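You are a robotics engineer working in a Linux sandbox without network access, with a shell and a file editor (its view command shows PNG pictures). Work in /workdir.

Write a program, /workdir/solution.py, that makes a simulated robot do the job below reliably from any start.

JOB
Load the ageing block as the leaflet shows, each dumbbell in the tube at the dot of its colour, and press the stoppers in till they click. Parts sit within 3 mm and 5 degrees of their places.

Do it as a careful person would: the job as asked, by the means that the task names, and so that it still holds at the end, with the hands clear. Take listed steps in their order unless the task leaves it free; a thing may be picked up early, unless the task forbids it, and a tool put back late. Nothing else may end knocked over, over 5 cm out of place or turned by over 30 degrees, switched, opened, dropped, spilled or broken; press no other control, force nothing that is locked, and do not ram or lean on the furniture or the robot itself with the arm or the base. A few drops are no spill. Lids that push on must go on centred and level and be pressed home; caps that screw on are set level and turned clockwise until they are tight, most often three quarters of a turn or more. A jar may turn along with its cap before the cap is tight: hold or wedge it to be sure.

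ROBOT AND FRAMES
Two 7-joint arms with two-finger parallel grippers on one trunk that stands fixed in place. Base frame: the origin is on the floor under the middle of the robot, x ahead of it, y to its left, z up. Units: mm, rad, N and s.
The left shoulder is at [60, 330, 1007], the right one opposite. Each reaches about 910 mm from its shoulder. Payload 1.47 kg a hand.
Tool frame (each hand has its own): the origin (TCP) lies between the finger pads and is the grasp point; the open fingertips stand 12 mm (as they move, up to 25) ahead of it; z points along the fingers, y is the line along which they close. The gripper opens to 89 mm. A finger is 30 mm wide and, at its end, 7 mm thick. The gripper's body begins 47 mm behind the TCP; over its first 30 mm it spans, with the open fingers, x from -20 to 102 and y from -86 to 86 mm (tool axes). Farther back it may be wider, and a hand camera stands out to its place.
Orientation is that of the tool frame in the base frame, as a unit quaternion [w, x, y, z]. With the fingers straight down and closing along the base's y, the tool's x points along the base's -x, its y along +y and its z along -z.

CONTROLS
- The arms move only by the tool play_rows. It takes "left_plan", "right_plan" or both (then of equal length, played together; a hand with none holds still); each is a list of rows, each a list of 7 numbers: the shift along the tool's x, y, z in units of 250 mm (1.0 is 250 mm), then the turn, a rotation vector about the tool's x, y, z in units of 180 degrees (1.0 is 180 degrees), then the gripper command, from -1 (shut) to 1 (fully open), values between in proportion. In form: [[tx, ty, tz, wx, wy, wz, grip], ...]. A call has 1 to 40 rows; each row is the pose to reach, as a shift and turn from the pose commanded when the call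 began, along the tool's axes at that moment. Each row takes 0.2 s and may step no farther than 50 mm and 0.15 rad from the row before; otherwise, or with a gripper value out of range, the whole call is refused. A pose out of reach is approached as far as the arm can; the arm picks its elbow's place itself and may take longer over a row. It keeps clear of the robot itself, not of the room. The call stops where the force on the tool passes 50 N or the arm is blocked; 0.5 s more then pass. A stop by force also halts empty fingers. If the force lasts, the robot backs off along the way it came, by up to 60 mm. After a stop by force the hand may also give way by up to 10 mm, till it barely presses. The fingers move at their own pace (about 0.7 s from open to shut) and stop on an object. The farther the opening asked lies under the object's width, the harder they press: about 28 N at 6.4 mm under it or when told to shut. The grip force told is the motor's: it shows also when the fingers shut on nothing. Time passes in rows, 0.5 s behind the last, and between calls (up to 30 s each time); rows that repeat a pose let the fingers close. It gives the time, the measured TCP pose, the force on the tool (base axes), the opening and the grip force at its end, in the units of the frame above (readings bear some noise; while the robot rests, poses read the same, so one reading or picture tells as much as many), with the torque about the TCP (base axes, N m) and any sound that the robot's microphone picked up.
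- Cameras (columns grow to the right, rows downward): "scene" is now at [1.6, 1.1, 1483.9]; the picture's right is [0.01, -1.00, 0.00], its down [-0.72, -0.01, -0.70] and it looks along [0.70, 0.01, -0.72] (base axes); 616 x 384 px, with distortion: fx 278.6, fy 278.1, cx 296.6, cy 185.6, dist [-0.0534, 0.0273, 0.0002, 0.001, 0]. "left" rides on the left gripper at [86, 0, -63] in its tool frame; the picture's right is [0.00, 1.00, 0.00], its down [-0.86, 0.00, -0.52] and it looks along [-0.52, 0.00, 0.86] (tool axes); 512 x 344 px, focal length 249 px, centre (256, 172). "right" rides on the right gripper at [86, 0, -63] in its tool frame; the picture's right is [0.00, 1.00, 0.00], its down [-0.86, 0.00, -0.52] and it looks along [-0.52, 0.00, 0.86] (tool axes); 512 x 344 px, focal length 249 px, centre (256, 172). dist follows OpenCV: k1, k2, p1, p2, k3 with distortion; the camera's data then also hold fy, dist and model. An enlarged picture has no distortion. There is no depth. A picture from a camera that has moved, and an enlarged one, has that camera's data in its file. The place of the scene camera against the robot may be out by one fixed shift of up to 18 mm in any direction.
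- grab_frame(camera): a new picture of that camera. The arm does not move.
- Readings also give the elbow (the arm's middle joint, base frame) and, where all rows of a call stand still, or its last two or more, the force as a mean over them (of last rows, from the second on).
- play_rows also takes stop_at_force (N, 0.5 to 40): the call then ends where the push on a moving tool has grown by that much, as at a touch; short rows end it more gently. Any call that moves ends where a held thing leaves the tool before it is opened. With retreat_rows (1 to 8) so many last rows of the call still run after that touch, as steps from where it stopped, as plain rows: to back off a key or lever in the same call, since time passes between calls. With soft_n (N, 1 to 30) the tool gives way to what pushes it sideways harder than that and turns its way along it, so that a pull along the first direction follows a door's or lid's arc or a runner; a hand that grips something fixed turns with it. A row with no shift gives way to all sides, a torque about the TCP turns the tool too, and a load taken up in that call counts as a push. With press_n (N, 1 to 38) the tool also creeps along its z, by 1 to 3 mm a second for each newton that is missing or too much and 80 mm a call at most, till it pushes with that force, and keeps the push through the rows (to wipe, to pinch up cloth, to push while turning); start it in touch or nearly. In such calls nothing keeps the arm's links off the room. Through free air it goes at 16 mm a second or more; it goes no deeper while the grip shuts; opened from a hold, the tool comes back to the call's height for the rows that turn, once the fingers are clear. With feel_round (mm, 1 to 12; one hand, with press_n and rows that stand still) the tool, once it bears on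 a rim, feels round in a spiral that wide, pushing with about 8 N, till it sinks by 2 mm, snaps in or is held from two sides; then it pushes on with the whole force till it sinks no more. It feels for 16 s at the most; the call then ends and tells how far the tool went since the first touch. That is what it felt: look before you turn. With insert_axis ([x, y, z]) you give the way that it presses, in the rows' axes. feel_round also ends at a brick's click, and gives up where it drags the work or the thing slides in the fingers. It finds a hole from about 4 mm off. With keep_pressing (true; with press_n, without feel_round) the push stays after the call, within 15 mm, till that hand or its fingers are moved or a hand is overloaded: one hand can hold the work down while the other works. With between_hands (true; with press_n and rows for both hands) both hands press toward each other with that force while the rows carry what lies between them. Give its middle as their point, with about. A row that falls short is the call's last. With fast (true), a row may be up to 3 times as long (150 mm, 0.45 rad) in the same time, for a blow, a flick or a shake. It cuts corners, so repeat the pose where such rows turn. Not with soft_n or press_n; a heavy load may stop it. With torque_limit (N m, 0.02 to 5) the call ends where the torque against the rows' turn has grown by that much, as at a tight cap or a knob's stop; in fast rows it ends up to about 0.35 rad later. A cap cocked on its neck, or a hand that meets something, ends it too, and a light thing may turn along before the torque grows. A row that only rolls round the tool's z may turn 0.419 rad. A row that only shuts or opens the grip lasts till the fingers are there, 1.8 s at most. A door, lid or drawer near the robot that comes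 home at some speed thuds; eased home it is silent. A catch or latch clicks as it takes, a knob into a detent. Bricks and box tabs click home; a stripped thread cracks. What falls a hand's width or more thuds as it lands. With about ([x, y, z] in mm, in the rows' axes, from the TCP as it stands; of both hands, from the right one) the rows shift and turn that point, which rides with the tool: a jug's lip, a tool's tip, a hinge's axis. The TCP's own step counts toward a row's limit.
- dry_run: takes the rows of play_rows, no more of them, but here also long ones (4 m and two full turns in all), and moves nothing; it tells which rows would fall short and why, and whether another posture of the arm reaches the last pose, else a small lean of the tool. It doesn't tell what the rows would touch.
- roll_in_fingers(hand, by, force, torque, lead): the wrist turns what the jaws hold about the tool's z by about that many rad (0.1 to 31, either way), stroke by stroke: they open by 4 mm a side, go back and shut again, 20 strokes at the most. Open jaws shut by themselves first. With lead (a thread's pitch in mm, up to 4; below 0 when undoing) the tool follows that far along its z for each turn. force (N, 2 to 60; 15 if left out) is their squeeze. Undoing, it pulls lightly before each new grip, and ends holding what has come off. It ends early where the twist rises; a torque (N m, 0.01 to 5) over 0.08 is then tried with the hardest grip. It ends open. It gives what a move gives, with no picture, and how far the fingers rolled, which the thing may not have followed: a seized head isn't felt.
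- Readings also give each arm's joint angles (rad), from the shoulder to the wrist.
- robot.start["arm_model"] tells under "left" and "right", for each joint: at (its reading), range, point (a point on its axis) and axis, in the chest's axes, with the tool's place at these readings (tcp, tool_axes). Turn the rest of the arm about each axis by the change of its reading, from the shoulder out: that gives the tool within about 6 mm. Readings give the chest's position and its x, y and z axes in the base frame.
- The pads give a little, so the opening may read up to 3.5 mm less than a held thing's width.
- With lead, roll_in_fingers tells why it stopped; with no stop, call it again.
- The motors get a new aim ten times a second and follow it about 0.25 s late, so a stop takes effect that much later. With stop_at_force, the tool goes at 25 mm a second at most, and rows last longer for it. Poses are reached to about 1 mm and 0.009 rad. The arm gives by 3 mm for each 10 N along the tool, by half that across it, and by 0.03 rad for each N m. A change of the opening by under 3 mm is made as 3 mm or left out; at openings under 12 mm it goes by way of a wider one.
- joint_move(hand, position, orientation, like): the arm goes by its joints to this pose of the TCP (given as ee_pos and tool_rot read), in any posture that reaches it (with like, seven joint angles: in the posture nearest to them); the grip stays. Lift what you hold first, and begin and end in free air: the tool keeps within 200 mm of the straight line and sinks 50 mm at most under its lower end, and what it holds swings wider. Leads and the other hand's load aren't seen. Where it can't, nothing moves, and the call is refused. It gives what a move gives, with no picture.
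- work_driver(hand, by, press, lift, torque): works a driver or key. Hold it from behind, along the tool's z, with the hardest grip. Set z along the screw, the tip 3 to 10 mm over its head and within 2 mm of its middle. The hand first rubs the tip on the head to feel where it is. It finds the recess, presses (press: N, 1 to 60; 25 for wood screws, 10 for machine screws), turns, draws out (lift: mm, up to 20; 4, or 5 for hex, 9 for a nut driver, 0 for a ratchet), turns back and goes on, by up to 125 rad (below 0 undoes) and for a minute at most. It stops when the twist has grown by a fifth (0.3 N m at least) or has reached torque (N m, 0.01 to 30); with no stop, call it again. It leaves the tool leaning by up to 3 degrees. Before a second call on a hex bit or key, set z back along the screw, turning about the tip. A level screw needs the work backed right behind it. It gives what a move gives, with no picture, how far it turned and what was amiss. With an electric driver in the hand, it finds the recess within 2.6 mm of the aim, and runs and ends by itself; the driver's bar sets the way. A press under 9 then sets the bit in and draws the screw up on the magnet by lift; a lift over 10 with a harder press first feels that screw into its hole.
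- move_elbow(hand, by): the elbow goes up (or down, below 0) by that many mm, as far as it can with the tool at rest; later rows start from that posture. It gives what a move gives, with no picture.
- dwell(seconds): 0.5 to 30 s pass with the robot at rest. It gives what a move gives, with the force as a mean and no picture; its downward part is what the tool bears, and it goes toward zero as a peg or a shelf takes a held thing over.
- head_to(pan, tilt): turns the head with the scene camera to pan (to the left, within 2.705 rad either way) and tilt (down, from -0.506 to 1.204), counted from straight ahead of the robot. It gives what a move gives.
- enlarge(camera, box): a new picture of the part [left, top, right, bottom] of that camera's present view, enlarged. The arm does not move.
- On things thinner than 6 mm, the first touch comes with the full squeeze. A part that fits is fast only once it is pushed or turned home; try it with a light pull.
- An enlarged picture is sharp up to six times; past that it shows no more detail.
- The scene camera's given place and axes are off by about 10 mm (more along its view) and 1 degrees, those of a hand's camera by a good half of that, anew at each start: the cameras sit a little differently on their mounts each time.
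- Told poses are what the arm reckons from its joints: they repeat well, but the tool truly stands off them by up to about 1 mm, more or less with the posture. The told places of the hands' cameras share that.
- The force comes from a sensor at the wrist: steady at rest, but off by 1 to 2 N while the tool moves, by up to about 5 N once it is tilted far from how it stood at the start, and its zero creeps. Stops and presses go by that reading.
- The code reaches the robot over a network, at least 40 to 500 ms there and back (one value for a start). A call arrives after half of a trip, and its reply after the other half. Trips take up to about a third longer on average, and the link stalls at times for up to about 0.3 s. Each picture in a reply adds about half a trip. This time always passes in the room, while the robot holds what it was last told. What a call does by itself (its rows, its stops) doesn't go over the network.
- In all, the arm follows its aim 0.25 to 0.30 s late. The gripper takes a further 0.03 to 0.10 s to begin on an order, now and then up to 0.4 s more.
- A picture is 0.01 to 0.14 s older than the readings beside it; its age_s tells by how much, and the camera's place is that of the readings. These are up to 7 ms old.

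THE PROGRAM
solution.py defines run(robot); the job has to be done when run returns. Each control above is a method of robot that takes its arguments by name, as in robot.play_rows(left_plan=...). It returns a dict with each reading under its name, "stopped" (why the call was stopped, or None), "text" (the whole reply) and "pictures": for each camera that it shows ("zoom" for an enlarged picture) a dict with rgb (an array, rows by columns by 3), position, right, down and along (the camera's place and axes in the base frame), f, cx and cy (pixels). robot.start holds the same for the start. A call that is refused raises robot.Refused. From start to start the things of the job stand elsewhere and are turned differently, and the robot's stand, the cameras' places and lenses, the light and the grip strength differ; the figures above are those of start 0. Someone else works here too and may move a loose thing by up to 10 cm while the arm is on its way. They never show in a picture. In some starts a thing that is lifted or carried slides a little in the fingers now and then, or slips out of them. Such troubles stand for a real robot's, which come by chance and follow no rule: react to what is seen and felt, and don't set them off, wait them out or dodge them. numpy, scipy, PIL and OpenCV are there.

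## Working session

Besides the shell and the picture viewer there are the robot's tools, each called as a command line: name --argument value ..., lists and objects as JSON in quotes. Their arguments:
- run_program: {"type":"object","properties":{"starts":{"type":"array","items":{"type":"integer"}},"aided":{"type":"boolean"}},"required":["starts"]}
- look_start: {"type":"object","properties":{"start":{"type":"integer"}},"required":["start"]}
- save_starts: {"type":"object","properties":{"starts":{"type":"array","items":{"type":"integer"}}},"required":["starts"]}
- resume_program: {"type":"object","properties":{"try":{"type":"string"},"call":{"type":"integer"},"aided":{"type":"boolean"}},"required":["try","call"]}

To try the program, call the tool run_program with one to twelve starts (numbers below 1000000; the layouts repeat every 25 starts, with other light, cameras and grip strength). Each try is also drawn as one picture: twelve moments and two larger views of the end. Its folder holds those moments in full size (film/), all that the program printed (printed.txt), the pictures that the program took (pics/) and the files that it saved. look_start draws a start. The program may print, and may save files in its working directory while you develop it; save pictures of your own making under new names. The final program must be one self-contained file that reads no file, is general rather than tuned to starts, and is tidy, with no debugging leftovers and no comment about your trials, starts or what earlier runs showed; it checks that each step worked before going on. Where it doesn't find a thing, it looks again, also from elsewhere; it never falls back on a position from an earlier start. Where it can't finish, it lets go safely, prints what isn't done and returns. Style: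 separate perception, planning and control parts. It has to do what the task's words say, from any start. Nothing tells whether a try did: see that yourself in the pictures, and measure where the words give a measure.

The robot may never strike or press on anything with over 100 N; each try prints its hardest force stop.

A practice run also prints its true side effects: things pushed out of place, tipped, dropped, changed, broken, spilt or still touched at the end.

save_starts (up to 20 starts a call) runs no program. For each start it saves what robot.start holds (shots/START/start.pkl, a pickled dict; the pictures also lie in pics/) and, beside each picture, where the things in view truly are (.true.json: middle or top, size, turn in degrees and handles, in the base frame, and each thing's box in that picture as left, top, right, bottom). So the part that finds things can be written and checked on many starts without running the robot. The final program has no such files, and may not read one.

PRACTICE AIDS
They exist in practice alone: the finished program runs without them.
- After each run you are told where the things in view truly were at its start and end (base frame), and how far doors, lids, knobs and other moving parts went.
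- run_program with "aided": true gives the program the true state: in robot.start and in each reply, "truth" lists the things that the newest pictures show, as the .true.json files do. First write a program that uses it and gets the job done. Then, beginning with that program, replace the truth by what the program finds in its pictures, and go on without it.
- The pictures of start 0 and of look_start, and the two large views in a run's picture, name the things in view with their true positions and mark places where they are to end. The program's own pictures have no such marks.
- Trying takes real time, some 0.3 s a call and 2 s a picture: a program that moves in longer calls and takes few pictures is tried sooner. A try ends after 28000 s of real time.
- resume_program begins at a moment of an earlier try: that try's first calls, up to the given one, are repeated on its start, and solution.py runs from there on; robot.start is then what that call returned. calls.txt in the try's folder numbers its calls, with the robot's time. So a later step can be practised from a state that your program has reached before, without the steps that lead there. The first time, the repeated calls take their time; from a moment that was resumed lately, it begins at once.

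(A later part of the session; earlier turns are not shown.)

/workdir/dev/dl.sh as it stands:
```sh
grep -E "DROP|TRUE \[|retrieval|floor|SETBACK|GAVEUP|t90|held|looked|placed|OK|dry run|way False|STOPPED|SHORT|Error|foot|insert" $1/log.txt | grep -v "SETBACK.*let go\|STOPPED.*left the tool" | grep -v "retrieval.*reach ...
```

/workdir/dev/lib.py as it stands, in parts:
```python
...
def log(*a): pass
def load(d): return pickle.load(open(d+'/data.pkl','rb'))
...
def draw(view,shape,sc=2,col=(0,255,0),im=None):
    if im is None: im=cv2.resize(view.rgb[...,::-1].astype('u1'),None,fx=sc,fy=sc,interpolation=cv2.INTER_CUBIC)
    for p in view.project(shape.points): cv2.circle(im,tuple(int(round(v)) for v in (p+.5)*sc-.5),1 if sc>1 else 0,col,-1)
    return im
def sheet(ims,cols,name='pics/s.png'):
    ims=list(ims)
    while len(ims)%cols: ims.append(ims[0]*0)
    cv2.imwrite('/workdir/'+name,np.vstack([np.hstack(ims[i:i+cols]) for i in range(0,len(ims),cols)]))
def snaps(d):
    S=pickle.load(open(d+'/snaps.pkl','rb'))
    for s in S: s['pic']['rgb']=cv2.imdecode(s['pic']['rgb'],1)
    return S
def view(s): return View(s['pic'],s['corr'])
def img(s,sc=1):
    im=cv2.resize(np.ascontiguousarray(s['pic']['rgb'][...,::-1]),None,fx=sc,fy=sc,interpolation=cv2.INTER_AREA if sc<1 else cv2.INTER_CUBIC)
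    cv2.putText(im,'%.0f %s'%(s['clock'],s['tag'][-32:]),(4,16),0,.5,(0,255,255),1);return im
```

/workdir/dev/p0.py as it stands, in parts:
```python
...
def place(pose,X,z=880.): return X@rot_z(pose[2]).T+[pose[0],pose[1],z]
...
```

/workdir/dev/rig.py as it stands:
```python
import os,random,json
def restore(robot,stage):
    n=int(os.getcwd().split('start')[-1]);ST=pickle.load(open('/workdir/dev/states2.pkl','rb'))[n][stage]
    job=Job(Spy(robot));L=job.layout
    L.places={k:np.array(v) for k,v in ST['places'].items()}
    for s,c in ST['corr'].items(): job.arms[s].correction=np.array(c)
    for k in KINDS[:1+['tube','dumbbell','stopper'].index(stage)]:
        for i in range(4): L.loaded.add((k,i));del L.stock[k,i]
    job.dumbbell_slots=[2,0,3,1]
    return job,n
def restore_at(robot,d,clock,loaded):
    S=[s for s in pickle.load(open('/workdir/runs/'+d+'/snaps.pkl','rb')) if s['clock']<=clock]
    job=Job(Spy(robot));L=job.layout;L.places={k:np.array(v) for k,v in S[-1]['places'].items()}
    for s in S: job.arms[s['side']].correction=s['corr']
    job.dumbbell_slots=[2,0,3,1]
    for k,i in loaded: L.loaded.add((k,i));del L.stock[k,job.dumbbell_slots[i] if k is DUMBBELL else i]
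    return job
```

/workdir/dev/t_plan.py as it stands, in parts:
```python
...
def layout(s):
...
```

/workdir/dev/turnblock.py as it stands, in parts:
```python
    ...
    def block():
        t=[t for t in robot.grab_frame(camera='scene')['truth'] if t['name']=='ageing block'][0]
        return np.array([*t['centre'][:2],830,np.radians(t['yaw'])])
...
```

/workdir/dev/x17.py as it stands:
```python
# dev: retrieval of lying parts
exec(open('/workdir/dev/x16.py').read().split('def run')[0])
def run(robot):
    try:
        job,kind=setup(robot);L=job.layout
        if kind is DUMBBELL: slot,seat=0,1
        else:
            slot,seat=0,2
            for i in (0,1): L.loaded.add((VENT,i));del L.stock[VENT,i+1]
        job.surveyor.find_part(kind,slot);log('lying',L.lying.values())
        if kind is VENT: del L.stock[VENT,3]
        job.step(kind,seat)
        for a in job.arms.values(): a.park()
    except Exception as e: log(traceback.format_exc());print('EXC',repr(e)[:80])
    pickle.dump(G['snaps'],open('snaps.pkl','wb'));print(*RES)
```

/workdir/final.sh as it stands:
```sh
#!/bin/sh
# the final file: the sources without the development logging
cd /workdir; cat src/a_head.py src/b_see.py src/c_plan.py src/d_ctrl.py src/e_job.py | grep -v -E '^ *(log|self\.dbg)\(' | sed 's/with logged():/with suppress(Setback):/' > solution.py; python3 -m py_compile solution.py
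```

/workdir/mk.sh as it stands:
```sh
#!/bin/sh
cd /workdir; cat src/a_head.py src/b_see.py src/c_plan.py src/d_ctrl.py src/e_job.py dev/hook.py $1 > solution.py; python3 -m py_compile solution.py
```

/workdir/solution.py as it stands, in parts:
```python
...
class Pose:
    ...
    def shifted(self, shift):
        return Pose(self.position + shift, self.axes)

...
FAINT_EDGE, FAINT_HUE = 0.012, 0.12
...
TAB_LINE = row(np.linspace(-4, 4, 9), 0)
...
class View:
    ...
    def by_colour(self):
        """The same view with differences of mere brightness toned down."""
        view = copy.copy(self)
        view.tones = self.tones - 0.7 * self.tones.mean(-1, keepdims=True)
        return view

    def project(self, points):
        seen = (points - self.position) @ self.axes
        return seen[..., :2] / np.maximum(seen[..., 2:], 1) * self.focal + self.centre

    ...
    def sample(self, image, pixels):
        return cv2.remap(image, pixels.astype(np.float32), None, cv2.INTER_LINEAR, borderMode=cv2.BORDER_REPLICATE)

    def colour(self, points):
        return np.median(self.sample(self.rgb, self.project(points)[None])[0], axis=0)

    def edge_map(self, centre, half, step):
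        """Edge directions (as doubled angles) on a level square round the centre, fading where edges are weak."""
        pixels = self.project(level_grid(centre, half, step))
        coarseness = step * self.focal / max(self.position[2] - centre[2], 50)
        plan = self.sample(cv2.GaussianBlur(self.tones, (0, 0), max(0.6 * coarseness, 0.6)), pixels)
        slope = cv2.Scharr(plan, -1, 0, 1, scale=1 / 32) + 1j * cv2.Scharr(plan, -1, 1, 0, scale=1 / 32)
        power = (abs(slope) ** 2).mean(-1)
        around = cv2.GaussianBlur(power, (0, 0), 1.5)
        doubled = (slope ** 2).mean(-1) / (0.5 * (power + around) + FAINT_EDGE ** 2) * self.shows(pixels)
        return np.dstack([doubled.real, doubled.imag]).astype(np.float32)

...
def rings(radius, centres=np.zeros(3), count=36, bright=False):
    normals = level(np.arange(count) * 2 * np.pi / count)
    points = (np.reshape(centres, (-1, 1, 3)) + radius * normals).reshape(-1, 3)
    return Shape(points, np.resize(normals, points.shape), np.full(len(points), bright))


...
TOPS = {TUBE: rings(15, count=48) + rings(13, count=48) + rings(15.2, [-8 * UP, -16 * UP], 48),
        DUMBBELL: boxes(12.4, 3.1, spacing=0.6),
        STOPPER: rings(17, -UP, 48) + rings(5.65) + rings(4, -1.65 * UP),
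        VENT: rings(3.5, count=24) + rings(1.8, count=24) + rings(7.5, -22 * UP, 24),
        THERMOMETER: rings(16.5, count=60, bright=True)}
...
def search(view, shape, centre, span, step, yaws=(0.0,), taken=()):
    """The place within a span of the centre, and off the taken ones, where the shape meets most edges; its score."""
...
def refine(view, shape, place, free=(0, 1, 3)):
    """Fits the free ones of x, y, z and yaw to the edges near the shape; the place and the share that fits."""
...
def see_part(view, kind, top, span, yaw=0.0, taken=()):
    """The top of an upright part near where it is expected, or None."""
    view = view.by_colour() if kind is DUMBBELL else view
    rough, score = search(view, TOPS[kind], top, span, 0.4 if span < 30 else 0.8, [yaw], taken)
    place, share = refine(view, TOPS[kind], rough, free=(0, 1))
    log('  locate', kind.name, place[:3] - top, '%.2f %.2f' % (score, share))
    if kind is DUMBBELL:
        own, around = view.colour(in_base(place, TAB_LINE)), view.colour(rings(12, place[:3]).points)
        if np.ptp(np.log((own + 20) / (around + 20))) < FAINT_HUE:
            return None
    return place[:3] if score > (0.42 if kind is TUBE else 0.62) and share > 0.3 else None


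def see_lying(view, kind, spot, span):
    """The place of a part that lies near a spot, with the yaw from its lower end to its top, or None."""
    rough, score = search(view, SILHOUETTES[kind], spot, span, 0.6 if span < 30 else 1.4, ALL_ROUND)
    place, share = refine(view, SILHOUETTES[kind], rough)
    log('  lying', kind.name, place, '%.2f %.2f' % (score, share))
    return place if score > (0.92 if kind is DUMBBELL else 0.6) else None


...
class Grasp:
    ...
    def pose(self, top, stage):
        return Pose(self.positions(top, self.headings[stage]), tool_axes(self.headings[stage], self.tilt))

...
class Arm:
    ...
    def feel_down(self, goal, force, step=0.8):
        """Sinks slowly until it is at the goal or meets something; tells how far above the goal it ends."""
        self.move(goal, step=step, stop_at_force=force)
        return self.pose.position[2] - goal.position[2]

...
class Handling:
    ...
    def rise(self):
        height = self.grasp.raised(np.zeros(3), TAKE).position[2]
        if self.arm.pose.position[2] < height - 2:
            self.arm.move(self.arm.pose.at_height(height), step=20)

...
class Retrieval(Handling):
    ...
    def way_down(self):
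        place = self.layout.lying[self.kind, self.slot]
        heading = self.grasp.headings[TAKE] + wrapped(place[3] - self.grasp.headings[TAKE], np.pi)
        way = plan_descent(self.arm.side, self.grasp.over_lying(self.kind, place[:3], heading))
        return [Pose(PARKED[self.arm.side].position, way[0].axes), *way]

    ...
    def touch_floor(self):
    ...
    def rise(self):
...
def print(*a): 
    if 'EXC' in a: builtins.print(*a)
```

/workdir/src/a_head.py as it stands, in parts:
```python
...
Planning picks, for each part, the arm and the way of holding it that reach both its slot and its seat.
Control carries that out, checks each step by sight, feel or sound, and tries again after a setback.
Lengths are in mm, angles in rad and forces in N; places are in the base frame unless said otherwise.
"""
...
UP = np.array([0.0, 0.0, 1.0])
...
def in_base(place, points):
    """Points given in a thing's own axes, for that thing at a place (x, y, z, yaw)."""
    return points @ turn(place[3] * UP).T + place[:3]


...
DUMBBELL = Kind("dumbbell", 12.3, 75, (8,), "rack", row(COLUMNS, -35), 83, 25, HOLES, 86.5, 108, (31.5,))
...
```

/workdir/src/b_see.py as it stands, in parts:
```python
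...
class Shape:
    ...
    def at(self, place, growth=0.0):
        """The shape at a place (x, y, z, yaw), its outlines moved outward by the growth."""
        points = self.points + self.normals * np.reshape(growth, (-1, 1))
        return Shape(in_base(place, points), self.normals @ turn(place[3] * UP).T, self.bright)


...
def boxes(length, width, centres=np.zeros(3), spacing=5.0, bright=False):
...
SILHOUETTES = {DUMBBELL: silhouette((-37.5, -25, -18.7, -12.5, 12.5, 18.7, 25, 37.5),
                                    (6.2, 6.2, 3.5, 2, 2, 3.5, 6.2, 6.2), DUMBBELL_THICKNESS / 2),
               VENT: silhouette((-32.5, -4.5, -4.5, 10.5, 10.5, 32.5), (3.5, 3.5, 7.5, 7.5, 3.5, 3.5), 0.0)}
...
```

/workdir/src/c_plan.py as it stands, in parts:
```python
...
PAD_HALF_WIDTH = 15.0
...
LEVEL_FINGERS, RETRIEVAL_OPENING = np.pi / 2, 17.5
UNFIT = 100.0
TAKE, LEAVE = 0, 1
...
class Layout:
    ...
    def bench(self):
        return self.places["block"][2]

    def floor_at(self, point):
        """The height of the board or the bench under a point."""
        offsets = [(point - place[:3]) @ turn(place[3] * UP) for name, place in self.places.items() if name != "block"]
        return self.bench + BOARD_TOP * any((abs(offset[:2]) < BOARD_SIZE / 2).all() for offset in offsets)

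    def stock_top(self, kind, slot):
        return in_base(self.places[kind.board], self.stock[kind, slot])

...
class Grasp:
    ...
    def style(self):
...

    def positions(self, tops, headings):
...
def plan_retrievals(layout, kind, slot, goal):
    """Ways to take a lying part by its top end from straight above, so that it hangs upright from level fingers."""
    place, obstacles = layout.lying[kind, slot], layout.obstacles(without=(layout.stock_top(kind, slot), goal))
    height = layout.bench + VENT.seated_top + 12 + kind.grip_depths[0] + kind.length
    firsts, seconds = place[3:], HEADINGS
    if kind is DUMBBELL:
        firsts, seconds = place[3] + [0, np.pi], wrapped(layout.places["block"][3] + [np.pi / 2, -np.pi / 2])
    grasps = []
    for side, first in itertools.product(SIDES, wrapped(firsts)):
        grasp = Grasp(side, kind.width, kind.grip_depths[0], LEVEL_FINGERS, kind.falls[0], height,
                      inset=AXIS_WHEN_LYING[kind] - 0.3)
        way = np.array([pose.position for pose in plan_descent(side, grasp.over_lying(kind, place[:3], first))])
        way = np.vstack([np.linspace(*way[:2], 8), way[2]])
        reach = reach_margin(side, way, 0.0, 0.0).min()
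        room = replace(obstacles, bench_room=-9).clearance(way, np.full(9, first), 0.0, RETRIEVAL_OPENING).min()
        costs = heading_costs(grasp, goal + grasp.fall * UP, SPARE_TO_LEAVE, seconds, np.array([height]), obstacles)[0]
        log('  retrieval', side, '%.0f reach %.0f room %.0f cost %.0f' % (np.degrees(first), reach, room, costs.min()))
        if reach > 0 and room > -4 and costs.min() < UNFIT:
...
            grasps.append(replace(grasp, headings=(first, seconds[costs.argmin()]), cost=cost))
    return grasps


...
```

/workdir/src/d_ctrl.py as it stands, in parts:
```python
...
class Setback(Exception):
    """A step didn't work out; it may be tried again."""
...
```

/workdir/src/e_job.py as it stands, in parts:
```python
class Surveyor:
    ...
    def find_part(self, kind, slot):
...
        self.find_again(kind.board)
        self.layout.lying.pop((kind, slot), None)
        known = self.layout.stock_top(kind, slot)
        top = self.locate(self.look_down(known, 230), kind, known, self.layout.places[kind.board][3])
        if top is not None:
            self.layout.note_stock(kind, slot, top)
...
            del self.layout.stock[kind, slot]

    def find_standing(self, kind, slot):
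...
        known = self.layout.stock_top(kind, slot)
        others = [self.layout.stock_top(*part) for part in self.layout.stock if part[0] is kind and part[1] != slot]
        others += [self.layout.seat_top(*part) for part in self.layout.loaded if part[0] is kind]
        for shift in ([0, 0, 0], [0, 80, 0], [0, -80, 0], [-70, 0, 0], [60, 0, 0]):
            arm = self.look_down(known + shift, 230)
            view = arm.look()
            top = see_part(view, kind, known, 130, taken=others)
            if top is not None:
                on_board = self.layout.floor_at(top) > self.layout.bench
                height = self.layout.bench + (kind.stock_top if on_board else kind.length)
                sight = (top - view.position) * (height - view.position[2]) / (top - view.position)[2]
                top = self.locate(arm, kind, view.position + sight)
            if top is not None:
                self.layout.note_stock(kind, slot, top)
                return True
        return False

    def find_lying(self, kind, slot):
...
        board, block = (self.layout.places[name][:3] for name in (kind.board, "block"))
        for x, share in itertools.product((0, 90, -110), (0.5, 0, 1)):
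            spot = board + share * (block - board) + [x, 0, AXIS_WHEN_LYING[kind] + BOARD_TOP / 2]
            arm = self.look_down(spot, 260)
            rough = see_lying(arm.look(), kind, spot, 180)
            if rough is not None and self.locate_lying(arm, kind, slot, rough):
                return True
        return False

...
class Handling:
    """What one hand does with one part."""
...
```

```bash
cd /workdir && sh dev/dl.sh runs/084_start130 | grep -v "None TRUE None" | awk '{k=$0; sub(/^ *[0-9.]+ +/,"",k)} !s[k]++' | head -60
```

```text
 426.7 DROP dumbbell 0.46 [ 634.2  169.7 1054.3]
 426.7 TRUE [([615.0, 270.0, 844.0], 90, -59.0)]
 562.4 !! SETBACK dumbbell 3 it isn't where it was
 845.1 !! SETBACK dumbbell 3 there is none within reach
 850.3 GAVEUP all attempts failed
 881.6 DROP dumbbell 0.29 [ 623.1  176.1 1054.3]
 881.6 TRUE [([560.0, 221.0, 831.0], 90, -84.0), ([615.0, 271.0, 844.0], 90, 1.0)]
 917.7   retrieval left 6 reach 102 room 9 cost 0
 917.7   retrieval left -174 reach 174 room 9 cost 0
 917.7   retrieval right -174 reach 6 room 9 cost 0
 917.7 dumbbell 3 left t90 h6>5 c82 w12.3 z1085 f31.5
 951.9 !! SETBACK dumbbell 2 stopped in row 6 (left hand): the force on the tool changed by as much as was asked; the commanded pose now lies on the r
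1021.9   floor 6.8797768372272685 [ 0.2 -2.4  1.8]
1032.9 !! SETBACK dumbbell 2 it isn't in the fingers
1067.8 dumbbell 3 right t90 h-174>5 c99 w12.3 z1085 f31.5
1083.0   way False [-2.014, -1.037, 0.813, 1.658, 0.838, 2.149, 2.072]
1118.8   floor 5.579776837227314 [ 1.1 -1.5  0.5]
1199.3 DROP dumbbell 0.62 [ 645.3  198.6 1054.2]
1199.3 TRUE [([632.0, 207.0, 836.0], 90, 94.0), ([560.0, 221.0, 831.0], 90, -84.0), ([616.0, 280.0, 844.0], 90, -6.0)]
1235.6   retrieval left 6 reach 101 room -4 cost 0
1235.6 dumbbell 0 left t90 h-174>5 c91 w12.3 z1085 f31.5
1271.6   floor 2.7797768372273595 [0.3 0.4 0.3]
1303.5   foot [-1.87  0.28  0.  ] 89 1.22 1.00
1303.5   held insert [ 0.03  0.52 -1.6 ] 1 w 12.6
1328.5   insert [0. 0. 0.] -0.4 [ 0.6  0.4 -0.1]
1343.6   looked 1 (([0.89, 1.38, 0.  ]), ([0.89, 1.38, 0.  ])) TRUE (([ 1.69,  2.33, -0.26]), 0, 1)
1343.6   placed dumbbell 1 (([ 1.69,  2.33, -0.26]), 0, 1)
1349.7   looked 1 (([0.9 , 1.41, 0.  ]), ([0.9 , 1.41, 0.  ])) TRUE (([ 1.8 ,  2.35, -0.26]), 0, 1)
1386.2 DROP dumbbell 0.66 [ 653.3  182.5 1054.4]
1386.2 TRUE [([643.0, 193.0, 861.0], 44, -53.0), ([632.0, 207.0, 836.0], 90, 4.0), ([616.0, 280.0, 844.0], 90, -4.0)]
1508.8 !! SETBACK dumbbell 0 it isn't where it was
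1684.8 !! SETBACK dumbbell 0 it isn't in the fingers
1719.5 heard SB(dumbbell 3 let go) SB(dumbbell 3 it isn't where it was) SB(dumbbell 3 it isn't where it was) SB(dumbbell 3 there is none within reach)
```

```bash
cd /workdir && python3 - <<'EOF'
def sub(f, old, new):
    s=open(f).read(); assert s.count(old)==1,(f,old,s.count(old)); open(f,'w').write(s.replace(old,new))
A,B,C,D,E=['src/'+n+'.py' for n in ('a_head','b_see','c_plan','d_ctrl','e_job')]
sub(C,'''        return self.side, self.width, round(self.tilt / 0.15)
''','''        return self.side, self.width, round(self.tilt / 0.15), abs(self.headings[TAKE]) < np.pi / 2
''')
sub(C,'''            cost = UNFIT + costs.min() + first ** 2 - min(reach, 45) / 5 - room
''','''            fingertips = boxes(2 * PAD_HALF_WIDTH, RETRIEVAL_OPENING + 16).at(np.r_[way[-1], first]).points
            on_ledge = any(layout.floor_at(point) > place[2] for point in fingertips)
            cost = UNFIT + costs.min() + first ** 2 / 2 - min(reach, 45) / 10 - min(room, 5) + 20 * on_ledge
''')
sub(E,'''        elif not (kind in SILHOUETTES and self.find_lying(kind, slot) or self.find_standing(kind, slot)):
''','''        elif not (self.find_lying if kind in SILHOUETTES else self.find_standing)(kind, slot):
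''')
sub(E,'''        """Seeks a part in its slot, then lying or standing elsewhere. One that isn't found is struck from the stock."""''',
'''        """Seeks a part in its slot and then elsewhere. One that isn't found is struck from the stock."""''')
sub(E,'''        """Seeks a part that has been set down all round its slot, on its board and on the bench."""
        yaw, known = self.layout.places[kind.board][3], self.layout.stock_top(kind, slot)
''','''        """Seeks a part that can stand free all round its slot, on its board and on the bench."""
        known = self.layout.stock_top(kind, slot)
''')
sub(E,'''130, yaw, others)''','''130, taken=others)''')
sub(E,'''view.position + sight, yaw)''','''view.position + sight)''')
sub(E,'''        """Seeks a part that has fallen, all the way from its board to the block."""''','''        """Seeks a slim part that has fallen, all the way from its board to the block."""''')
EOF
echo "stopper 0" > dev/stage.txt; ./mk.sh "dev/rig.py dev/x18.py"
```

```text
(no output)
```

resume_program --try "060_start129" --call 941 --aided true

```text
start 129: the program ran to its end; ended at 1814 s after 284 calls; force stops 0; side effects: none; picture: runs/085_start129/film.png
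truly, at the start (base frame, mm): ageing block middle [664.0, -54.0, 855.0], turned -58.0 degrees; ageing tube middle [744.0, 328.0, 888.0], turned -108.0 degrees; small dumbbell middle [635.0, 251.0, 875.0], turned -108.0 degrees; vent pipe middle [645.0, -255.0, 873.0], turned -75.0 degrees; ageing tube middle [727.0, 277.0, 888.0], turned -108.0 degrees; small dumbbell middle [669.0, 353.0, 875.0], turned -108.0 degrees; vent pipe middle [657.0, -298.0, 873.0], turned -75.0 degrees; ageing tube middle [710.0, 226.0, 888.0], turned -108.0 degrees; small dumbbell middle [618.0, 199.0, 875.0], turned -108.0 degrees; vent pipe middle [668.0, -340.0, 873.0], turned -75.0 degrees; ageing tube middle [692.0, 175.0, 888.0], turned -108.0 degrees; small dumbbell middle [652.0, 302.0, 875.0], turned -108.0 degrees; vent pipe middle [679.0, -383.0, 873.0], turned -75.0 degrees; dial thermometer middle [690.0, -426.0, 875.0], turned -75.0 degrees; stopper middle [574.0, -283.0, 851.0], turned -75.0 degrees; stopper middle [588.0, -335.0, 851.0], turned -75.0 degrees
truly, at the end (base frame, mm): ageing block middle [664.0, -54.0, 855.0], turned -58.0 degrees; ageing tube middle [618.0, 34.0, 888.0], turned -134.0 degrees; small dumbbell middle [619.0, 34.0, 879.0], turned -58.0 degrees; vent pipe middle [664.0, -144.0, 838.0], turned -148.0 degrees; ageing tube middle [645.0, -9.0, 888.0], turned -124.0 degrees; small dumbbell middle [646.0, -9.0, 879.0], turned -60.0 degrees; vent pipe middle [698.0, -94.0, 956.0], turned -63.0 degrees; ageing tube middle [671.0, -51.0, 888.0], turned -121.0 degrees; small dumbbell middle [673.0, -49.0, 879.0], turned -61.0 degrees; vent pipe middle [553.0, -251.0, 838.0], turned -76.0 degrees; ageing tube middle [698.0, -94.0, 888.0],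 turned -118.0 degrees; small dumbbell middle [697.0, -93.0, 879.0], turned 122.0 degrees; vent pipe middle [671.0, -51.0, 956.0], turned -103.0 degrees; dial thermometer middle [690.0, -426.0, 875.0], turned -75.0 degrees; stopper middle [698.0, -94.0, 939.0], turned -65.0 degrees; stopper middle [645.0, -9.0, 939.0], turned -30.0 degrees
```

```bash
cd /workdir && d=$(ls -d runs/*_start129 | tail -1); echo $d; sh dev/dl.sh $d | grep -v "None TRUE None" | awk '{k=$0; sub(/^ *[0-9.]+ +/,"",k)} !s[k]++' | head -50
```

```text
runs/085_start129
1466.9 DROP vent pipe 0.51 [ 679.8 -145.9 1057.5]
1466.9 TRUE [([662.0, -145.0, 838.0], 90, -148.0)]
1497.9   retrieval right 124 reach 42 room -16 cost 0
1529.7   held insert [ 0.15 -0.99  0.84] 1 w 6.7
1546.2   insert [0. 0. 0.] 0.6 [-1.   1.2  1.2]
1549.8   placed vent pipe 3 (([ 0.06, -1.28, -0.49]), 0, -5)
1587.8 DROP vent pipe 0.65 [ 669.7 -123.7 1095. ]
1587.8 TRUE [([664.0, -144.0, 838.0], 90, -148.0), ([553.0, -251.0, 838.0], 90, -76.0)]
1617.2   retrieval right 123 reach 40 room -17 cost 0
1654.2   held insert [ 0.48 -0.44 -0.09] 0 w 6.7
1668.0   insert [0. 0. 0.] 1.3 [-0.7  1.2  1.1]
1672.3   placed vent pipe 2 (([-0.36, -0.49, -0.49]), 0, -45)
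1676.0 !! SETBACK vent pipe 1 there is none within reach
1707.0 GAVEUP all attempts failed
1719.2 !! SETBACK vent pipe 0 there is none within reach
1747.6   retrieval right 124 reach 42 room -17 cost 0
1814.2 heard SB(vent pipe 3 let go) OK(([ 0.06, -1.28, -0.49]), 0, -5) heard SB(vent pipe 2 let go) OK(([-0.36, -0.49, -0.49]), 0, -45) SB(vent pipe 1
```

```bash
cd /workdir && cat > dev/x19.py <<'EOF'
_sb=Handling.sight_block;ONCE=[]
def sight_block(h,*a):
    if not ONCE: ONCE.append(1);raise Setback('test')
    return _sb(h,*a)
Handling.sight_block=sight_block
EOF
./mk.sh "dev/rig.py dev/x17.py dev/x19.py"; sed -n '/^class Retrieval/,/^class Job/p' src/e_job.py
```

```text
class Retrieval(Handling):
    """What one hand does with a part that lies: it takes it with plumb fingers and carries it with level ones."""

    def way_down(self):
        place = self.layout.lying[self.kind, self.slot]
        heading = self.grasp.headings[TAKE] + wrapped(place[3] - self.grasp.headings[TAKE], np.pi)
        way = plan_descent(self.arm.side, self.grasp.over_lying(self.kind, place[:3], heading))
        return [Pose(PARKED[self.arm.side].position, way[0].axes), *way]

    def approach(self, goal):
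        arm, grasp = self.arm, self.grasp
        arm.get_ready()
        end, way = grasp.raised(goal, LEAVE), self.way_down()
        if not arm.can_follow(swing_between(arm.pose, end), end, grasp.pose(goal + grasp.fall * UP, LEAVE), end):
            log('  dry run failed (leave)')
            return False
        arm.park()
        arm.unwind(way[0])
        log('  way', arm.can_follow(*way), arm.q)
        return arm.can_follow(*way)

    def touch_floor(self):
        *_, high, low, pose = self.way_down()
        self.arm.go(high)
        self.arm.go(low, pose.shifted(12 * UP), step=5, stop_at_force=5)
        self.arm.settle(pose.shifted(12 * UP))
        short = self.arm.feel_down(pose.shifted(-3 * UP), 3)
        log('  floor', short, self.arm.force)
        self.arm.go(self.arm.pose.shifted(0.3 * UP))

    def pick(self):
        arm = self.arm
        arm.go(self.way_down()[1])
        arm.rest_force()
        if not self.surveyor.locate_lying(arm, self.kind, self.slot, self.layout.lying[self.kind, self.slot]):
            raise Setback("it isn't where it lay")
        arm.set_grip(RETRIEVAL_OPENING)
        self.touch_floor()
        arm.set_grip(max(self.grasp.width - 7, 0))
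        self.check_hold()
        self.dbg('gripped')
        arm.go(arm.pose.shifted(12 * UP), step=4)
        arm.go(*self.way_down()[-2::-1], step=25)
        self.dbg('up')
        arm.unwind(READY[arm.side])
        self.check_hold()

    def put_back(self):
        """Lays the part down where it lay."""
        with suppress(Setback):
            self.arm.swing_to(READY[self.arm.side])
            self.arm.unwind(self.way_down()[0])
            self.touch_floor()
        self.release()

    def rise(self):
        if self.arm.pose.axes[2, 2] < -0.9:
            for pose in self.way_down()[-2::-1]:
                if pose.position[2] > self.arm.pose.position[2]:
                    self.arm.move(pose, step=25)
            self.arm.unwind(PARKED[self.arm.side])
        super().rise()


class Job:
```

resume_program --try "038_start12" --call 833 --aided true

```text
start 12: the program ran to its end; ended at 1500 s after 158 calls; force stops 0; side effects: none; picture: runs/086_start12/film.png
truly, at the start (base frame, mm): ageing block middle [686.0, 62.0, 855.0], turned -116.0 degrees; ageing tube middle [725.0, 408.0, 888.0], turned -101.0 degrees; small dumbbell middle [627.0, 317.0, 875.0], turned -101.0 degrees; vent pipe middle [745.0, -168.0, 873.0], turned -88.0 degrees; ageing tube middle [714.0, 355.0, 888.0], turned -101.0 degrees; small dumbbell middle [647.0, 423.0, 875.0], turned -101.0 degrees; vent pipe middle [747.0, -212.0, 873.0], turned -88.0 degrees; ageing tube middle [704.0, 302.0, 888.0], turned -101.0 degrees; small dumbbell middle [616.0, 264.0, 875.0], turned -101.0 degrees; vent pipe middle [748.0, -256.0, 873.0], turned -88.0 degrees; ageing tube middle [694.0, 249.0, 888.0], turned -101.0 degrees; small dumbbell middle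 [637.0, 370.0, 875.0], turned -101.0 degrees; vent pipe middle [750.0, -300.0, 873.0], turned -88.0 degrees; dial thermometer middle [752.0, -345.0, 875.0], turned -88.0 degrees; stopper middle [670.0, -180.0, 851.0], turned -88.0 degrees; stopper middle [672.0, -234.0, 851.0], turned -88.0 degrees
truly, at the end (base frame, mm): ageing block middle [686.0, 62.0, 855.0], turned -116.0 degrees; ageing tube middle [671.0, 12.0, 888.0], turned -126.0 degrees; vent pipe middle [736.0, 147.0, 956.0], turned -74.0 degrees; ageing tube middle [692.0, 57.0, 888.0], turned -116.0 degrees; vent pipe middle [714.0, 103.0, 956.0], turned -75.0 degrees; ageing tube middle [714.0, 102.0, 888.0], turned -116.0 degrees; small dumbbell middle [691.0, 54.0, 879.0], turned -117.0 degrees; vent pipe middle [692.0, 58.0, 956.0], turned 75.0 degrees; ageing tube middle [736.0, 147.0, 888.0], turned -105.0 degrees; small dumbbell middle [670.0, 12.0, 879.0], turned -117.0 degrees; vent pipe middle [750.0, -300.0, 873.0], turned -88.0 degrees; dial thermometer middle [752.0, -345.0, 875.0], turned -88.0 degrees; stopper middle [736.0, 147.0, 939.0], turned -65.0 degrees; stopper middle [714.0, 102.0, 939.0], turned -88.0 degrees; stopper middle [692.0, 57.0, 939.0], turned -78.0 degrees; stopper middle [671.0, 12.0, 939.0], turned -59.0 degrees
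Setback with vent pipe 3: test. Looking again.
SB(vent pipe 2 test) back back
```

```bash
cd /workdir && d=$(ls -d runs/*_start12 | tail -1); echo $d; sh dev/dl.sh $d | head -30; grep -h "lying" $d/log.txt | cut -c1-120
```

```text
runs/086_start12
1262.1   retrieval right 157 reach 14 room 3 cost 0
1262.1 vent pipe 0 right t90 h157>30 c99 w7 z1084 f0
1298.1   floor 2.0739338183522023 [-0.4 -0.3  0.5]
1344.9   floor 2.2739338183522477 [-0.5 -0.4  0.5]
1358.6 !! SETBACK vent pipe 2 test
1409.3   retrieval right 157 reach 14 room 3 cost 0
1409.3 vent pipe 0 right t90 h157>30 c99 w7 z1084 f0
1449.1   floor 1.9739338183521795 [-0.5 -0.4  0.3]
1476.4   held insert [-0.04  0.3  -0.8 ] 0 w 6.8
1492.4   insert [0. 0. 0.] -0.1 [-0.9  0.3 -0.5]
1496.6   placed vent pipe 2 (([ 0.86, -0.49, -1.23]), 0, 11)
1247.4   lying vent pipe [728.42 -99.07 841.73   2.78] 0.99 1.00
1247.4   lying vent pipe [728.92 -98.98 837.73   2.74] 0.92 0.54
1247.4 lying dict_values([array([728.92, -98.98, 837.73,   2.74])])
1279.5   lying vent pipe [730.32 -99.84 837.73   2.74] 0.71 0.47
1392.7   lying vent pipe [727.84 -98.98 841.73   2.75] 1.00 1.00
1392.7   lying vent pipe [728.8  -98.28 837.73   2.75] 0.91 0.71
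1430.3   lying vent pipe [728.46 -99.7  837.73   2.71] 0.66 0.54
```

```bash
cd /workdir && cat > dev/t_hue.py <<'EOF'
exec(open('dev/lib.py').read())
import os
vals=[]
for d in sorted(glob.glob('runs/03[1-7]_*')+glob.glob('runs/060_*')):
    if not os.path.exists(d+'/snaps.pkl'): continue
    S=pickle.load(open(d+'/snaps.pkl','rb'));out=[]
    for s in S:
        if not s['tag'].endswith('dumb/pick/locate'): continue
        s['pic']['rgb']=cv2.imdecode(s['pic']['rgb'],1);v=view(s);P=s['places']['rack']
        tops=in_base(P,DUMBBELL.slots+83*UP);top=tops[np.argmin([np.linalg.norm(v.project(t)-[256,172]) for t in tops])]
        bv=v.by_colour();rough,score=search(bv,TOPS[DUMBBELL],top,6,.4,[P[3]]);place,share=refine(bv,TOPS[DUMBBELL],rough,free=(0,1))
        own,around=v.colour(in_base(place,TAB_LINE)),v.colour(rings(12,place[:3]).points)
        h=np.ptp(np.log((own+20)/(around+20)));vals.append((h,score,d[5:],s['clock'],see_part(v,DUMBBELL,top,6,P[3]) is not None))
vals.sort();print(len(vals));[print('%.2f %.2f %s %.0f %s'%v) for v in vals[:8]]
print(sum(not v[4] for v in vals))
EOF
python3 dev/t_hue.py; python3 - <<'EOF'
s=open('/workdir/src/a_head.py').read()
s=s.replace('''Control carries that out, checks each step by sight, feel or sound, and tries again after a setback.
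''','''Control carries that out and checks each step by sight, feel or sound. After a setback it looks again, picks up
what has fallen and stands up a dumbbell that leans.
''');open('/workdir/src/a_head.py','w').write(s)
EOF
./final.sh; awk 'length>120' solution.py; python3 -m pyflakes solution.py 2>&1 | head; wc -l solution.py; grep -n "log(\|dbg\|print(" solution.py
```

```text
141
0.01 0.61 060_start132 670 False
0.01 1.04 034_start105 365 False
0.01 0.89 060_start132 711 False
0.02 0.91 060_start132 766 False
0.11 1.07 033_start78 496 False
0.25 1.14 060_start129 403 True
0.26 1.10 034_start102 385 True
0.27 1.04 031_start56 366 True
5
python3.13: No module named pyflakes
1513 solution.py
152:        self.tones = np.log(self.rgb + 20)
334:        tones = np.log(np.array(colours) + 10)
364:        if np.ptp(np.log((own + 20) / (around + 20))) < FAINT_HUE:
1399:                print(f"Setback with {kind.name} {seat + 1}: {why}. Looking again.")
1487:            print("The thermometer goes in before its turn: later on the hand couldn't get at its hole.")
1493:                    print(f"Giving up {kind.name} {seat + 1}: {why}.")
1504:        print(f"Not done: {'; '.join(flaws)}." if flaws else "The block is loaded.")
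1512:        print(f"Can't go on: {why}.")
```

```bash
cd /workdir && python3 - <<'EOF'
exec(open('dev/lib.py').read())
ims=[]
for d,c in (('runs/034_start105',365),('runs/033_start78',496)):
    s=[s for s in snaps(d) if abs(s['clock']-c)<0.6 and s['tag'].endswith('dumb/pick/locate')][0]
    v=view(s);P=s['places']['rack'];tops=in_base(P,DUMBBELL.slots+83*UP);i=np.argmin([np.linalg.norm(v.project(t)-[256,172]) for t in tops]);top=tops[i]
    bv=v.by_colour();rough,score=search(bv,TOPS[DUMBBELL],top,6,.4,[P[3]]);place,share=refine(bv,TOPS[DUMBBELL],rough,free=(0,1))
    print(i,[v.project(t).round() for t in tops],v.colour(in_base(place,TAB_LINE)),v.colour(rings(12,place[:3]).points))
    im=draw(v,TOPS[DUMBBELL].at(place),1.0,im=img(s));ims.append(draw(v,rings(12,place[:3]),1.0,(0,0,255),im))
sheet(ims,2)
EOF
grep -A6 "^ 49[0-6]" runs/033_start78/log.txt | cut -c1-120 | head -8
```

```text
1 [array([-147.,  207.]), array([230., 213.]), array([608., 220.]), array([987., 226.])] [132.53 154.59 162.78] [124.24 145.85 151.56]
0 [array([272., 131.]), array([270., 455.]), array([268., 778.]), array([ 266., 1100.])] [107.79 151.14 186.26] [ 75.63 105.76 118.6 ]
 493.1   track rack [0.34 1.1  0.   0.  ] 0.93/0.93 0.87
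 496.5   locate dumbbell [-0.09 -0.47  0.  ] 1.07 0.84
 516.6   track block [ 0.17 -0.06  0.   -0.  ] 0.58/0.58 0.54
 516.6   held insert [ 0.08 -0.27  0.2 ] 0 w 2.7
 540.9   insert [0. 0. 0.] 0.9 [ 0.8 -0.1  0.2]
 553.9   track block [0.06 0.26 0.   0.  ] 1.12/1.12 0.88
 553.9   dumbbell [-0.24  0.01  0.22] [2.89 4.51 0.  ] 83.1875 0.83 [4.36 6.85 0.  ]
 553.9   looked 1 (array([4.36, 6.85, 0.  ]), array([ 0.34,  0.94, -0.  ])) TRUE (array([ 1.79,  2.53, -0.17]), 6, 0)
```

View /workdir/pics/s.png

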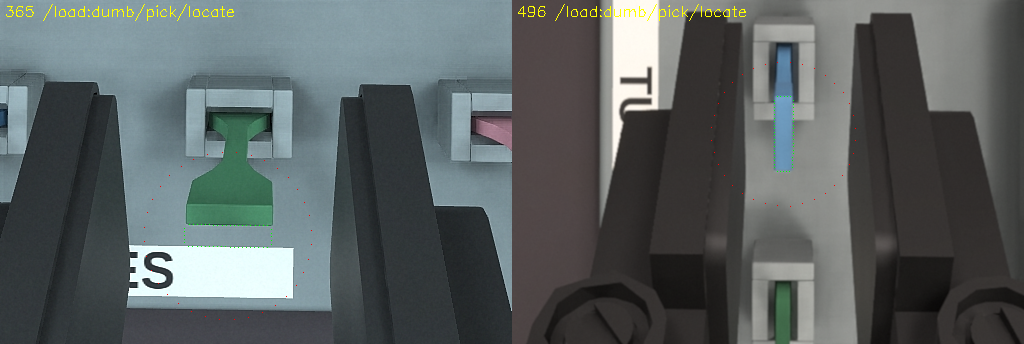

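```bash
cd /workdir && python3 - <<'EOF'
def sub(f, old, new):
    s=open(f).read(); assert s.count(old)==1,(f,old,s.count(old)); open(f,'w').write(s.replace(old,new))
A,B,C,D,E=['src/'+n+'.py' for n in ('a_head','b_see','c_plan','d_ctrl','e_job')]
sub(B,'''    def edge_map(self''','''    def hue(self, points):
        tones = self.sample(self.tones, self.project(points)[None])[0]
        return np.median(tones - tones.mean(1, keepdims=True), axis=0)

    def edge_map(self''')
sub(B,'''    if kind is DUMBBELL:
        own, around = view.colour(in_base(place, TAB_LINE)), view.colour(rings(12, place[:3]).points)
        if np.ptp(np.log((own + 20) / (around + 20))) < FAINT_HUE:
            return None
''','''    if kind is DUMBBELL and np.ptp(view.hue(in_base(place, TAB_LINE)) - view.hue(rings(12, top).points)) < FAINT_HUE:
        return None
''')
sub(B,'''    """The top of an upright part near where it is expected, or None."""''','''    """The top of an upright part near where it is expected, or None. A dumbbell's must stand out by its colour."""''')
sub('dev/t_hue.py',"h=np.ptp(np.log((own+20)/(around+20)))","h=np.ptp(v.hue(in_base(place,TAB_LINE))-v.hue(rings(12,top).points))")
EOF
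python3 dev/t_hue.py; ./final.sh; awk 'length>120' solution.py; python3 - <<'EOF'
import ast,collections
t=ast.parse(open('/workdir/solution.py').read())
names=collections.Counter([n.id for n in ast.walk(t) if isinstance(n,ast.Name) and isinstance(n.ctx,ast.Load)]+[n.attr for n in ast.walk(t) if isinstance(n,ast.Attribute)])
defs=[n.name for n in ast.walk(t) if isinstance(n,(ast.FunctionDef,ast.ClassDef))]+[n.id for n in ast.walk(t) if isinstance(n,ast.Name) and isinstance(n.ctx,ast.Store)]
print('unused',[d for d in set(defs) if not names[d]])
for f in ast.walk(t):
    if isinstance(f,ast.FunctionDef):
        st={n.id for n in ast.walk(f) if isinstance(n,ast.Name) and isinstance(n.ctx,ast.Store)};ld={n.id for n in ast.walk(f) if isinstance(n,ast.Name) and isinstance(n.ctx,ast.Load)}
        if st-ld-{'_'}: print(f.name,st-ld-{'_'})
EOF
```

```text
141
0.01 1.04 034_start105 365 False
0.02 0.61 060_start132 670 False
0.02 0.89 060_start132 711 False
0.02 0.91 060_start132 766 False
0.28 1.04 031_start56 366 True
0.29 1.07 060_start128 437 True
0.31 1.15 060_start126 422 True
0.32 1.05 033_start78 414 True
4
unused ['__init__', '__add__', '_']
see_lying {'share'}
touch_floor {'short'}
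```

```bash
cd /workdir && python3 - <<'EOF'
def sub(f, old, new):
    s=open(f).read(); assert s.count(old)==1,(f,old,s.count(old)); open(f,'w').write(s.replace(old,new))
A,B,C,D,E=['src/'+n+'.py' for n in ('a_head','b_see','c_plan','d_ctrl','e_job')]
sub(B,'''(0.92 if kind is DUMBBELL else 0.6) else None''','''(0.92 if kind is DUMBBELL else 0.6) and share > 0.3 else None''')
sub(E,'''        short = self.arm.feel_down(pose.shifted(-3 * UP), 3)
        log('  floor', short, self.arm.force)
''','''        if self.arm.feel_down(pose.shifted(-3 * UP), 3) > 5:
            raise Setback("the fingers met something")
''')
sub(E,'''    def way_down(self):
''','''    def way_down(self):
        """Poses with plumb fingers: at the parking place, high over the part, low over it and on it."""
''')
sub(E,'''    def touch_floor(self):
''','''    def touch_floor(self):
        """Sinks till the fingertips all but rest on what the part lies on."""
''')
sub(E,'''    def rise(self):
        if self.arm.pose.axes[2, 2] < -0.9:
''','''    def rise(self):
        """Plumb fingers go back up the way they came."""
        if self.arm.pose.axes[2, 2] < -0.9:
''')
EOF
./final.sh; awk 'length>120' solution.py; cp -r src src_old5; cp solution.py /tmp/final_v2.py; md5sum solution.py
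```

```text
864bf578522f605e80002120293cfdcc  solution.py
```

run_program --starts '[17,18,19,20]'

```text
start 17: the program ran to its end; ended at 1729 s after 1085 calls; force stops 0; side effects: none; picture: runs/087_start17/film.png
truly, at the start (base frame, mm): ageing block middle [605.0, -6.0, 855.0], turned -102.0 degrees; ageing tube middle [692.0, 370.0, 888.0], turned -80.0 degrees; small dumbbell middle [632.0, 250.0, 875.0], turned -80.0 degrees; vent pipe middle [695.0, -186.0, 873.0], turned -78.0 degrees; ageing tube middle [701.0, 316.0, 888.0], turned -80.0 degrees; small dumbbell middle [614.0, 356.0, 875.0], turned -80.0 degrees; vent pipe middle [703.0, -229.0, 873.0], turned -78.0 degrees; ageing tube middle [710.0, 263.0, 888.0], turned -80.0 degrees; small dumbbell middle [641.0, 197.0, 875.0], turned -80.0 degrees; vent pipe middle [712.0, -272.0, 873.0], turned -78.0 degrees; ageing tube middle [719.0, 210.0, 888.0], turned -80.0 degrees; small dumbbell middle [623.0, 303.0, 875.0], turned -80.0 degrees; vent pipe middle [721.0, -315.0, 873.0], turned -78.0 degrees; dial thermometer middle [730.0, -359.0, 875.0], turned -78.0 degrees; stopper middle [622.0, -210.0, 851.0], turned -78.0 degrees; stopper middle [633.0, -263.0, 851.0], turned -78.0 degrees
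truly, at the end (base frame, mm): ageing block middle [605.0, -6.0, 855.0], turned -102.0 degrees; ageing tube middle [634.0, 87.0, 888.0], turned -60.0 degrees; vent pipe middle [634.0, 87.0, 956.0], turned -71.0 degrees; ageing tube middle [624.0, 39.0, 888.0], turned -125.0 degrees; small dumbbell middle [624.0, 38.0, 879.0], turned -102.0 degrees; vent pipe middle [624.0, 38.0, 956.0], turned -69.0 degrees; ageing tube middle [613.0, -10.0, 888.0], turned -125.0 degrees; vent pipe middle [614.0, -11.0, 956.0], turned -66.0 degrees; ageing tube middle [602.0, -59.0, 888.0], turned -79.0 degrees; small dumbbell middle [603.0, -60.0, 879.0], turned -102.0 degrees; vent pipe middle [602.0, -60.0, 956.0], turned -42.0 degrees; dial thermometer middle [592.0, -109.0, 875.0], turned -33.0 degrees; stopper middle [634.0, 87.0, 939.0], turned -64.0 degrees; stopper middle [624.0, 39.0, 939.0], turned -69.0 degrees; stopper middle [602.0, -59.0, 939.0], turned -43.0 degrees; stopper middle [613.0, -10.0, 939.0], turned -68.0 degrees
The block is loaded.

start 18: the program ran to its end; ended at 1833 s after 984 calls; force stops 0; side effects: none; picture: runs/087_start18/film.png
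truly, at the start (base frame, mm): ageing block middle [699.0, 49.0, 855.0], turned -173.0 degrees; ageing tube middle [708.0, 359.0, 888.0], turned -73.0 degrees; small dumbbell middle [664.0, 233.0, 875.0], turned -73.0 degrees; vent pipe middle [768.0, -190.0, 873.0], turned -114.0 degrees; ageing tube middle [724.0, 307.0, 888.0], turned -73.0 degrees; vent pipe middle [750.0, -230.0, 873.0], turned -114.0 degrees; ageing tube middle [740.0, 256.0, 888.0], turned -73.0 degrees; small dumbbell middle [680.0, 181.0, 875.0], turned -73.0 degrees; vent pipe middle [732.0, -270.0, 873.0], turned -114.0 degrees; ageing tube middle [756.0, 204.0, 888.0], turned -73.0 degrees; small dumbbell middle [648.0, 284.0, 875.0], turned -73.0 degrees; stopper middle [695.0, -167.0, 851.0], turned -114.0 degrees; stopper middle [673.0, -216.0, 851.0], turned -114.0 degrees; stopper middle [651.0, -265.0, 851.0], turned -114.0 degrees; stopper middle [629.0, -315.0, 851.0], turned -114.0 degrees; guide bar middle [654.0, 685.0, 851.0], turned -90.0 degrees
truly, at the end (base frame, mm): ageing block middle [699.0, 49.0, 855.0], turned -173.0 degrees; ageing tube middle [798.0, 53.0, 888.0], turned -98.0 degrees; ageing tube middle [649.0, 34.0, 888.0], turned -83.0 degrees; vent pipe middle [748.0, 47.0, 956.0], turned -103.0 degrees; ageing tube middle [699.0, 40.0, 888.0], turned -58.0 degrees; vent pipe middle [699.0, 40.0, 956.0], turned -103.0 degrees; ageing tube middle [748.0, 47.0, 888.0], turned -53.0 degrees; small dumbbell middle [649.0, 32.0, 879.0], turned -172.0 degrees; dial thermometer middle [598.0, 27.0, 874.0], turned -95.0 degrees; stopper middle [798.0, 53.0, 939.0], turned -95.0 degrees; stopper middle [748.0, 47.0, 939.0], turned -105.0 degrees; stopper middle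 [699.0, 40.0, 939.0], turned -99.0 degrees; stopper middle [649.0, 34.0, 939.0], turned -94.0 degrees; parts board middle [690.0, 269.0, 845.0], turned -73.0 degrees; parts board middle [691.0, -254.0, 850.0], turned -114.0 degrees
truly, parts that move: third island drawer slides from 0 (shut) to 360 (open) mm: 0 at the start, 0 to 0 on the way, 0 at the end; fourth island drawer slides from 0 (shut) to 360 (open) mm: 0 at the start, 0 to 0 on the way, 0 at the end
The block is loaded.

start 19: the program ran to its end; ended at 1478 s after 982 calls; force stops 0; side effects: none; picture: runs/087_start19/film.png
truly, at the start (base frame, mm): ageing block middle [665.0, 50.0, 855.0], turned -90.0 degrees; ageing tube middle [748.0, 420.0, 888.0], turned -93.0 degrees; small dumbbell middle [664.0, 316.0, 875.0], turned -93.0 degrees; vent pipe middle [705.0, -125.0, 873.0], turned -92.0 degrees; ageing tube middle [745.0, 366.0, 888.0], turned -93.0 degrees; small dumbbell middle [669.0, 424.0, 875.0], turned -93.0 degrees; vent pipe middle [704.0, -169.0, 873.0], turned -92.0 degrees; ageing tube middle [742.0, 312.0, 888.0], turned -93.0 degrees; small dumbbell middle [661.0, 262.0, 875.0], turned -93.0 degrees; vent pipe middle [703.0, -213.0, 873.0], turned -92.0 degrees; ageing tube middle [740.0, 258.0, 888.0], turned -93.0 degrees; small dumbbell middle [666.0, 370.0, 875.0], turned -93.0 degrees; vent pipe middle [702.0, -257.0, 873.0], turned -92.0 degrees; dial thermometer middle [701.0, -302.0, 875.0], turned -92.0 degrees; stopper middle [629.0, -132.0, 851.0], turned -92.0 degrees; stopper middle [628.0, -186.0, 851.0], turned -92.0 degrees
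truly, at the end (base frame, mm): ageing block middle [665.0, 50.0, 855.0], turned -90.0 degrees; ageing tube middle [674.0, 148.0, 888.0], turned -98.0 degrees; vent pipe middle [674.0, 148.0, 956.0], turned -72.0 degrees; ageing tube middle [673.0, 97.0, 888.0], turned -149.0 degrees; vent pipe middle [673.0, 98.0, 956.0], turned -79.0 degrees; ageing tube middle [673.0, 47.0, 888.0], turned -153.0 degrees; small dumbbell middle [673.0, 47.0, 879.0], turned -90.0 degrees; vent pipe middle [673.0, 47.0, 956.0], turned -76.0 degrees; ageing tube middle [674.0, -2.0, 888.0], turned -113.0 degrees; small dumbbell middle [674.0, -2.0, 879.0], turned -91.0 degrees; vent pipe middle [674.0, -3.0, 956.0], turned -110.0 degrees; dial thermometer middle [673.0, -54.0, 875.0], turned -41.0 degrees; stopper middle [674.0, 148.0, 939.0], turned -87.0 degrees; stopper middle [673.0, 97.0, 939.0], turned -77.0 degrees; stopper middle [673.0, 47.0, 939.0], turned -92.0 degrees; stopper middle [674.0, -2.0, 939.0], turned -56.0 degrees
The block is loaded.

start 20: the program ran to its end; ended at 1462 s after 967 calls; force stops 0; side effects: none; picture: runs/087_start20/film.png
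truly, at the start (base frame, mm): ageing block middle [670.0, 69.0, 855.0], turned -129.0 degrees; ageing tube middle [731.0, 420.0, 888.0], turned -87.0 degrees; ageing tube middle [734.0, 366.0, 888.0], turned -87.0 degrees; small dumbbell middle [652.0, 416.0, 875.0], turned -87.0 degrees; ageing tube middle [737.0, 312.0, 888.0], turned -87.0 degrees; small dumbbell middle [661.0, 254.0, 875.0], turned -87.0 degrees; vent pipe middle [735.0, -251.0, 873.0], turned -81.0 degrees; ageing tube middle [740.0, 258.0, 888.0], turned -87.0 degrees; vent pipe middle [742.0, -295.0, 873.0], turned -81.0 degrees; dial thermometer middle [749.0, -339.0, 875.0], turned -81.0 degrees; stopper middle [647.0, -185.0, 851.0], turned -81.0 degrees; stopper middle [656.0, -238.0, 851.0], turned -81.0 degrees; stopper middle [664.0, -292.0, 851.0], turned -81.0 degrees; stopper middle [673.0, -345.0, 851.0], turned -81.0 degrees; guide bar middle [604.0, 735.0, 851.0], turned -90.0 degrees; spacer disc middle [664.0, 680.0, 847.0], turned -90.0 degrees
truly, at the end (base frame, mm): ageing block middle [670.0, 69.0, 855.0], turned -129.0 degrees; ageing tube middle [739.0, 139.0, 888.0], turned -102.0 degrees; vent pipe middle [739.0, 140.0, 956.0], turned -74.0 degrees; ageing tube middle [707.0, 100.0, 888.0], turned -67.0 degrees; vent pipe middle [706.0, 101.0, 956.0], turned -70.0 degrees; ageing tube middle [644.0, 24.0, 888.0], turned -66.0 degrees; vent pipe middle [676.0, 62.0, 956.0], turned -67.0 degrees; ageing tube middle [675.0, 63.0, 888.0], turned -67.0 degrees; small dumbbell middle [644.0, 24.0, 879.0], turned -129.0 degrees; dial thermometer middle [612.0, -17.0, 875.0], turned -55.0 degrees; stopper middle [739.0, 139.0, 939.0], turned -57.0 degrees; stopper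 middle [707.0, 100.0, 939.0], turned -91.0 degrees; stopper middle [644.0, 24.0, 939.0], turned -66.0 degrees; stopper middle [675.0, 63.0, 939.0], turned -26.0 degrees; parts board middle [692.0, 336.0, 845.0], turned -87.0 degrees; parts board middle [692.0, -260.0, 850.0], turned -81.0 degrees
truly, parts that move: third island drawer slides from 0 (shut) to 360 (open) mm: 0 at the start, 0 to 0 on the way, 0 at the end
The block is loaded.
```

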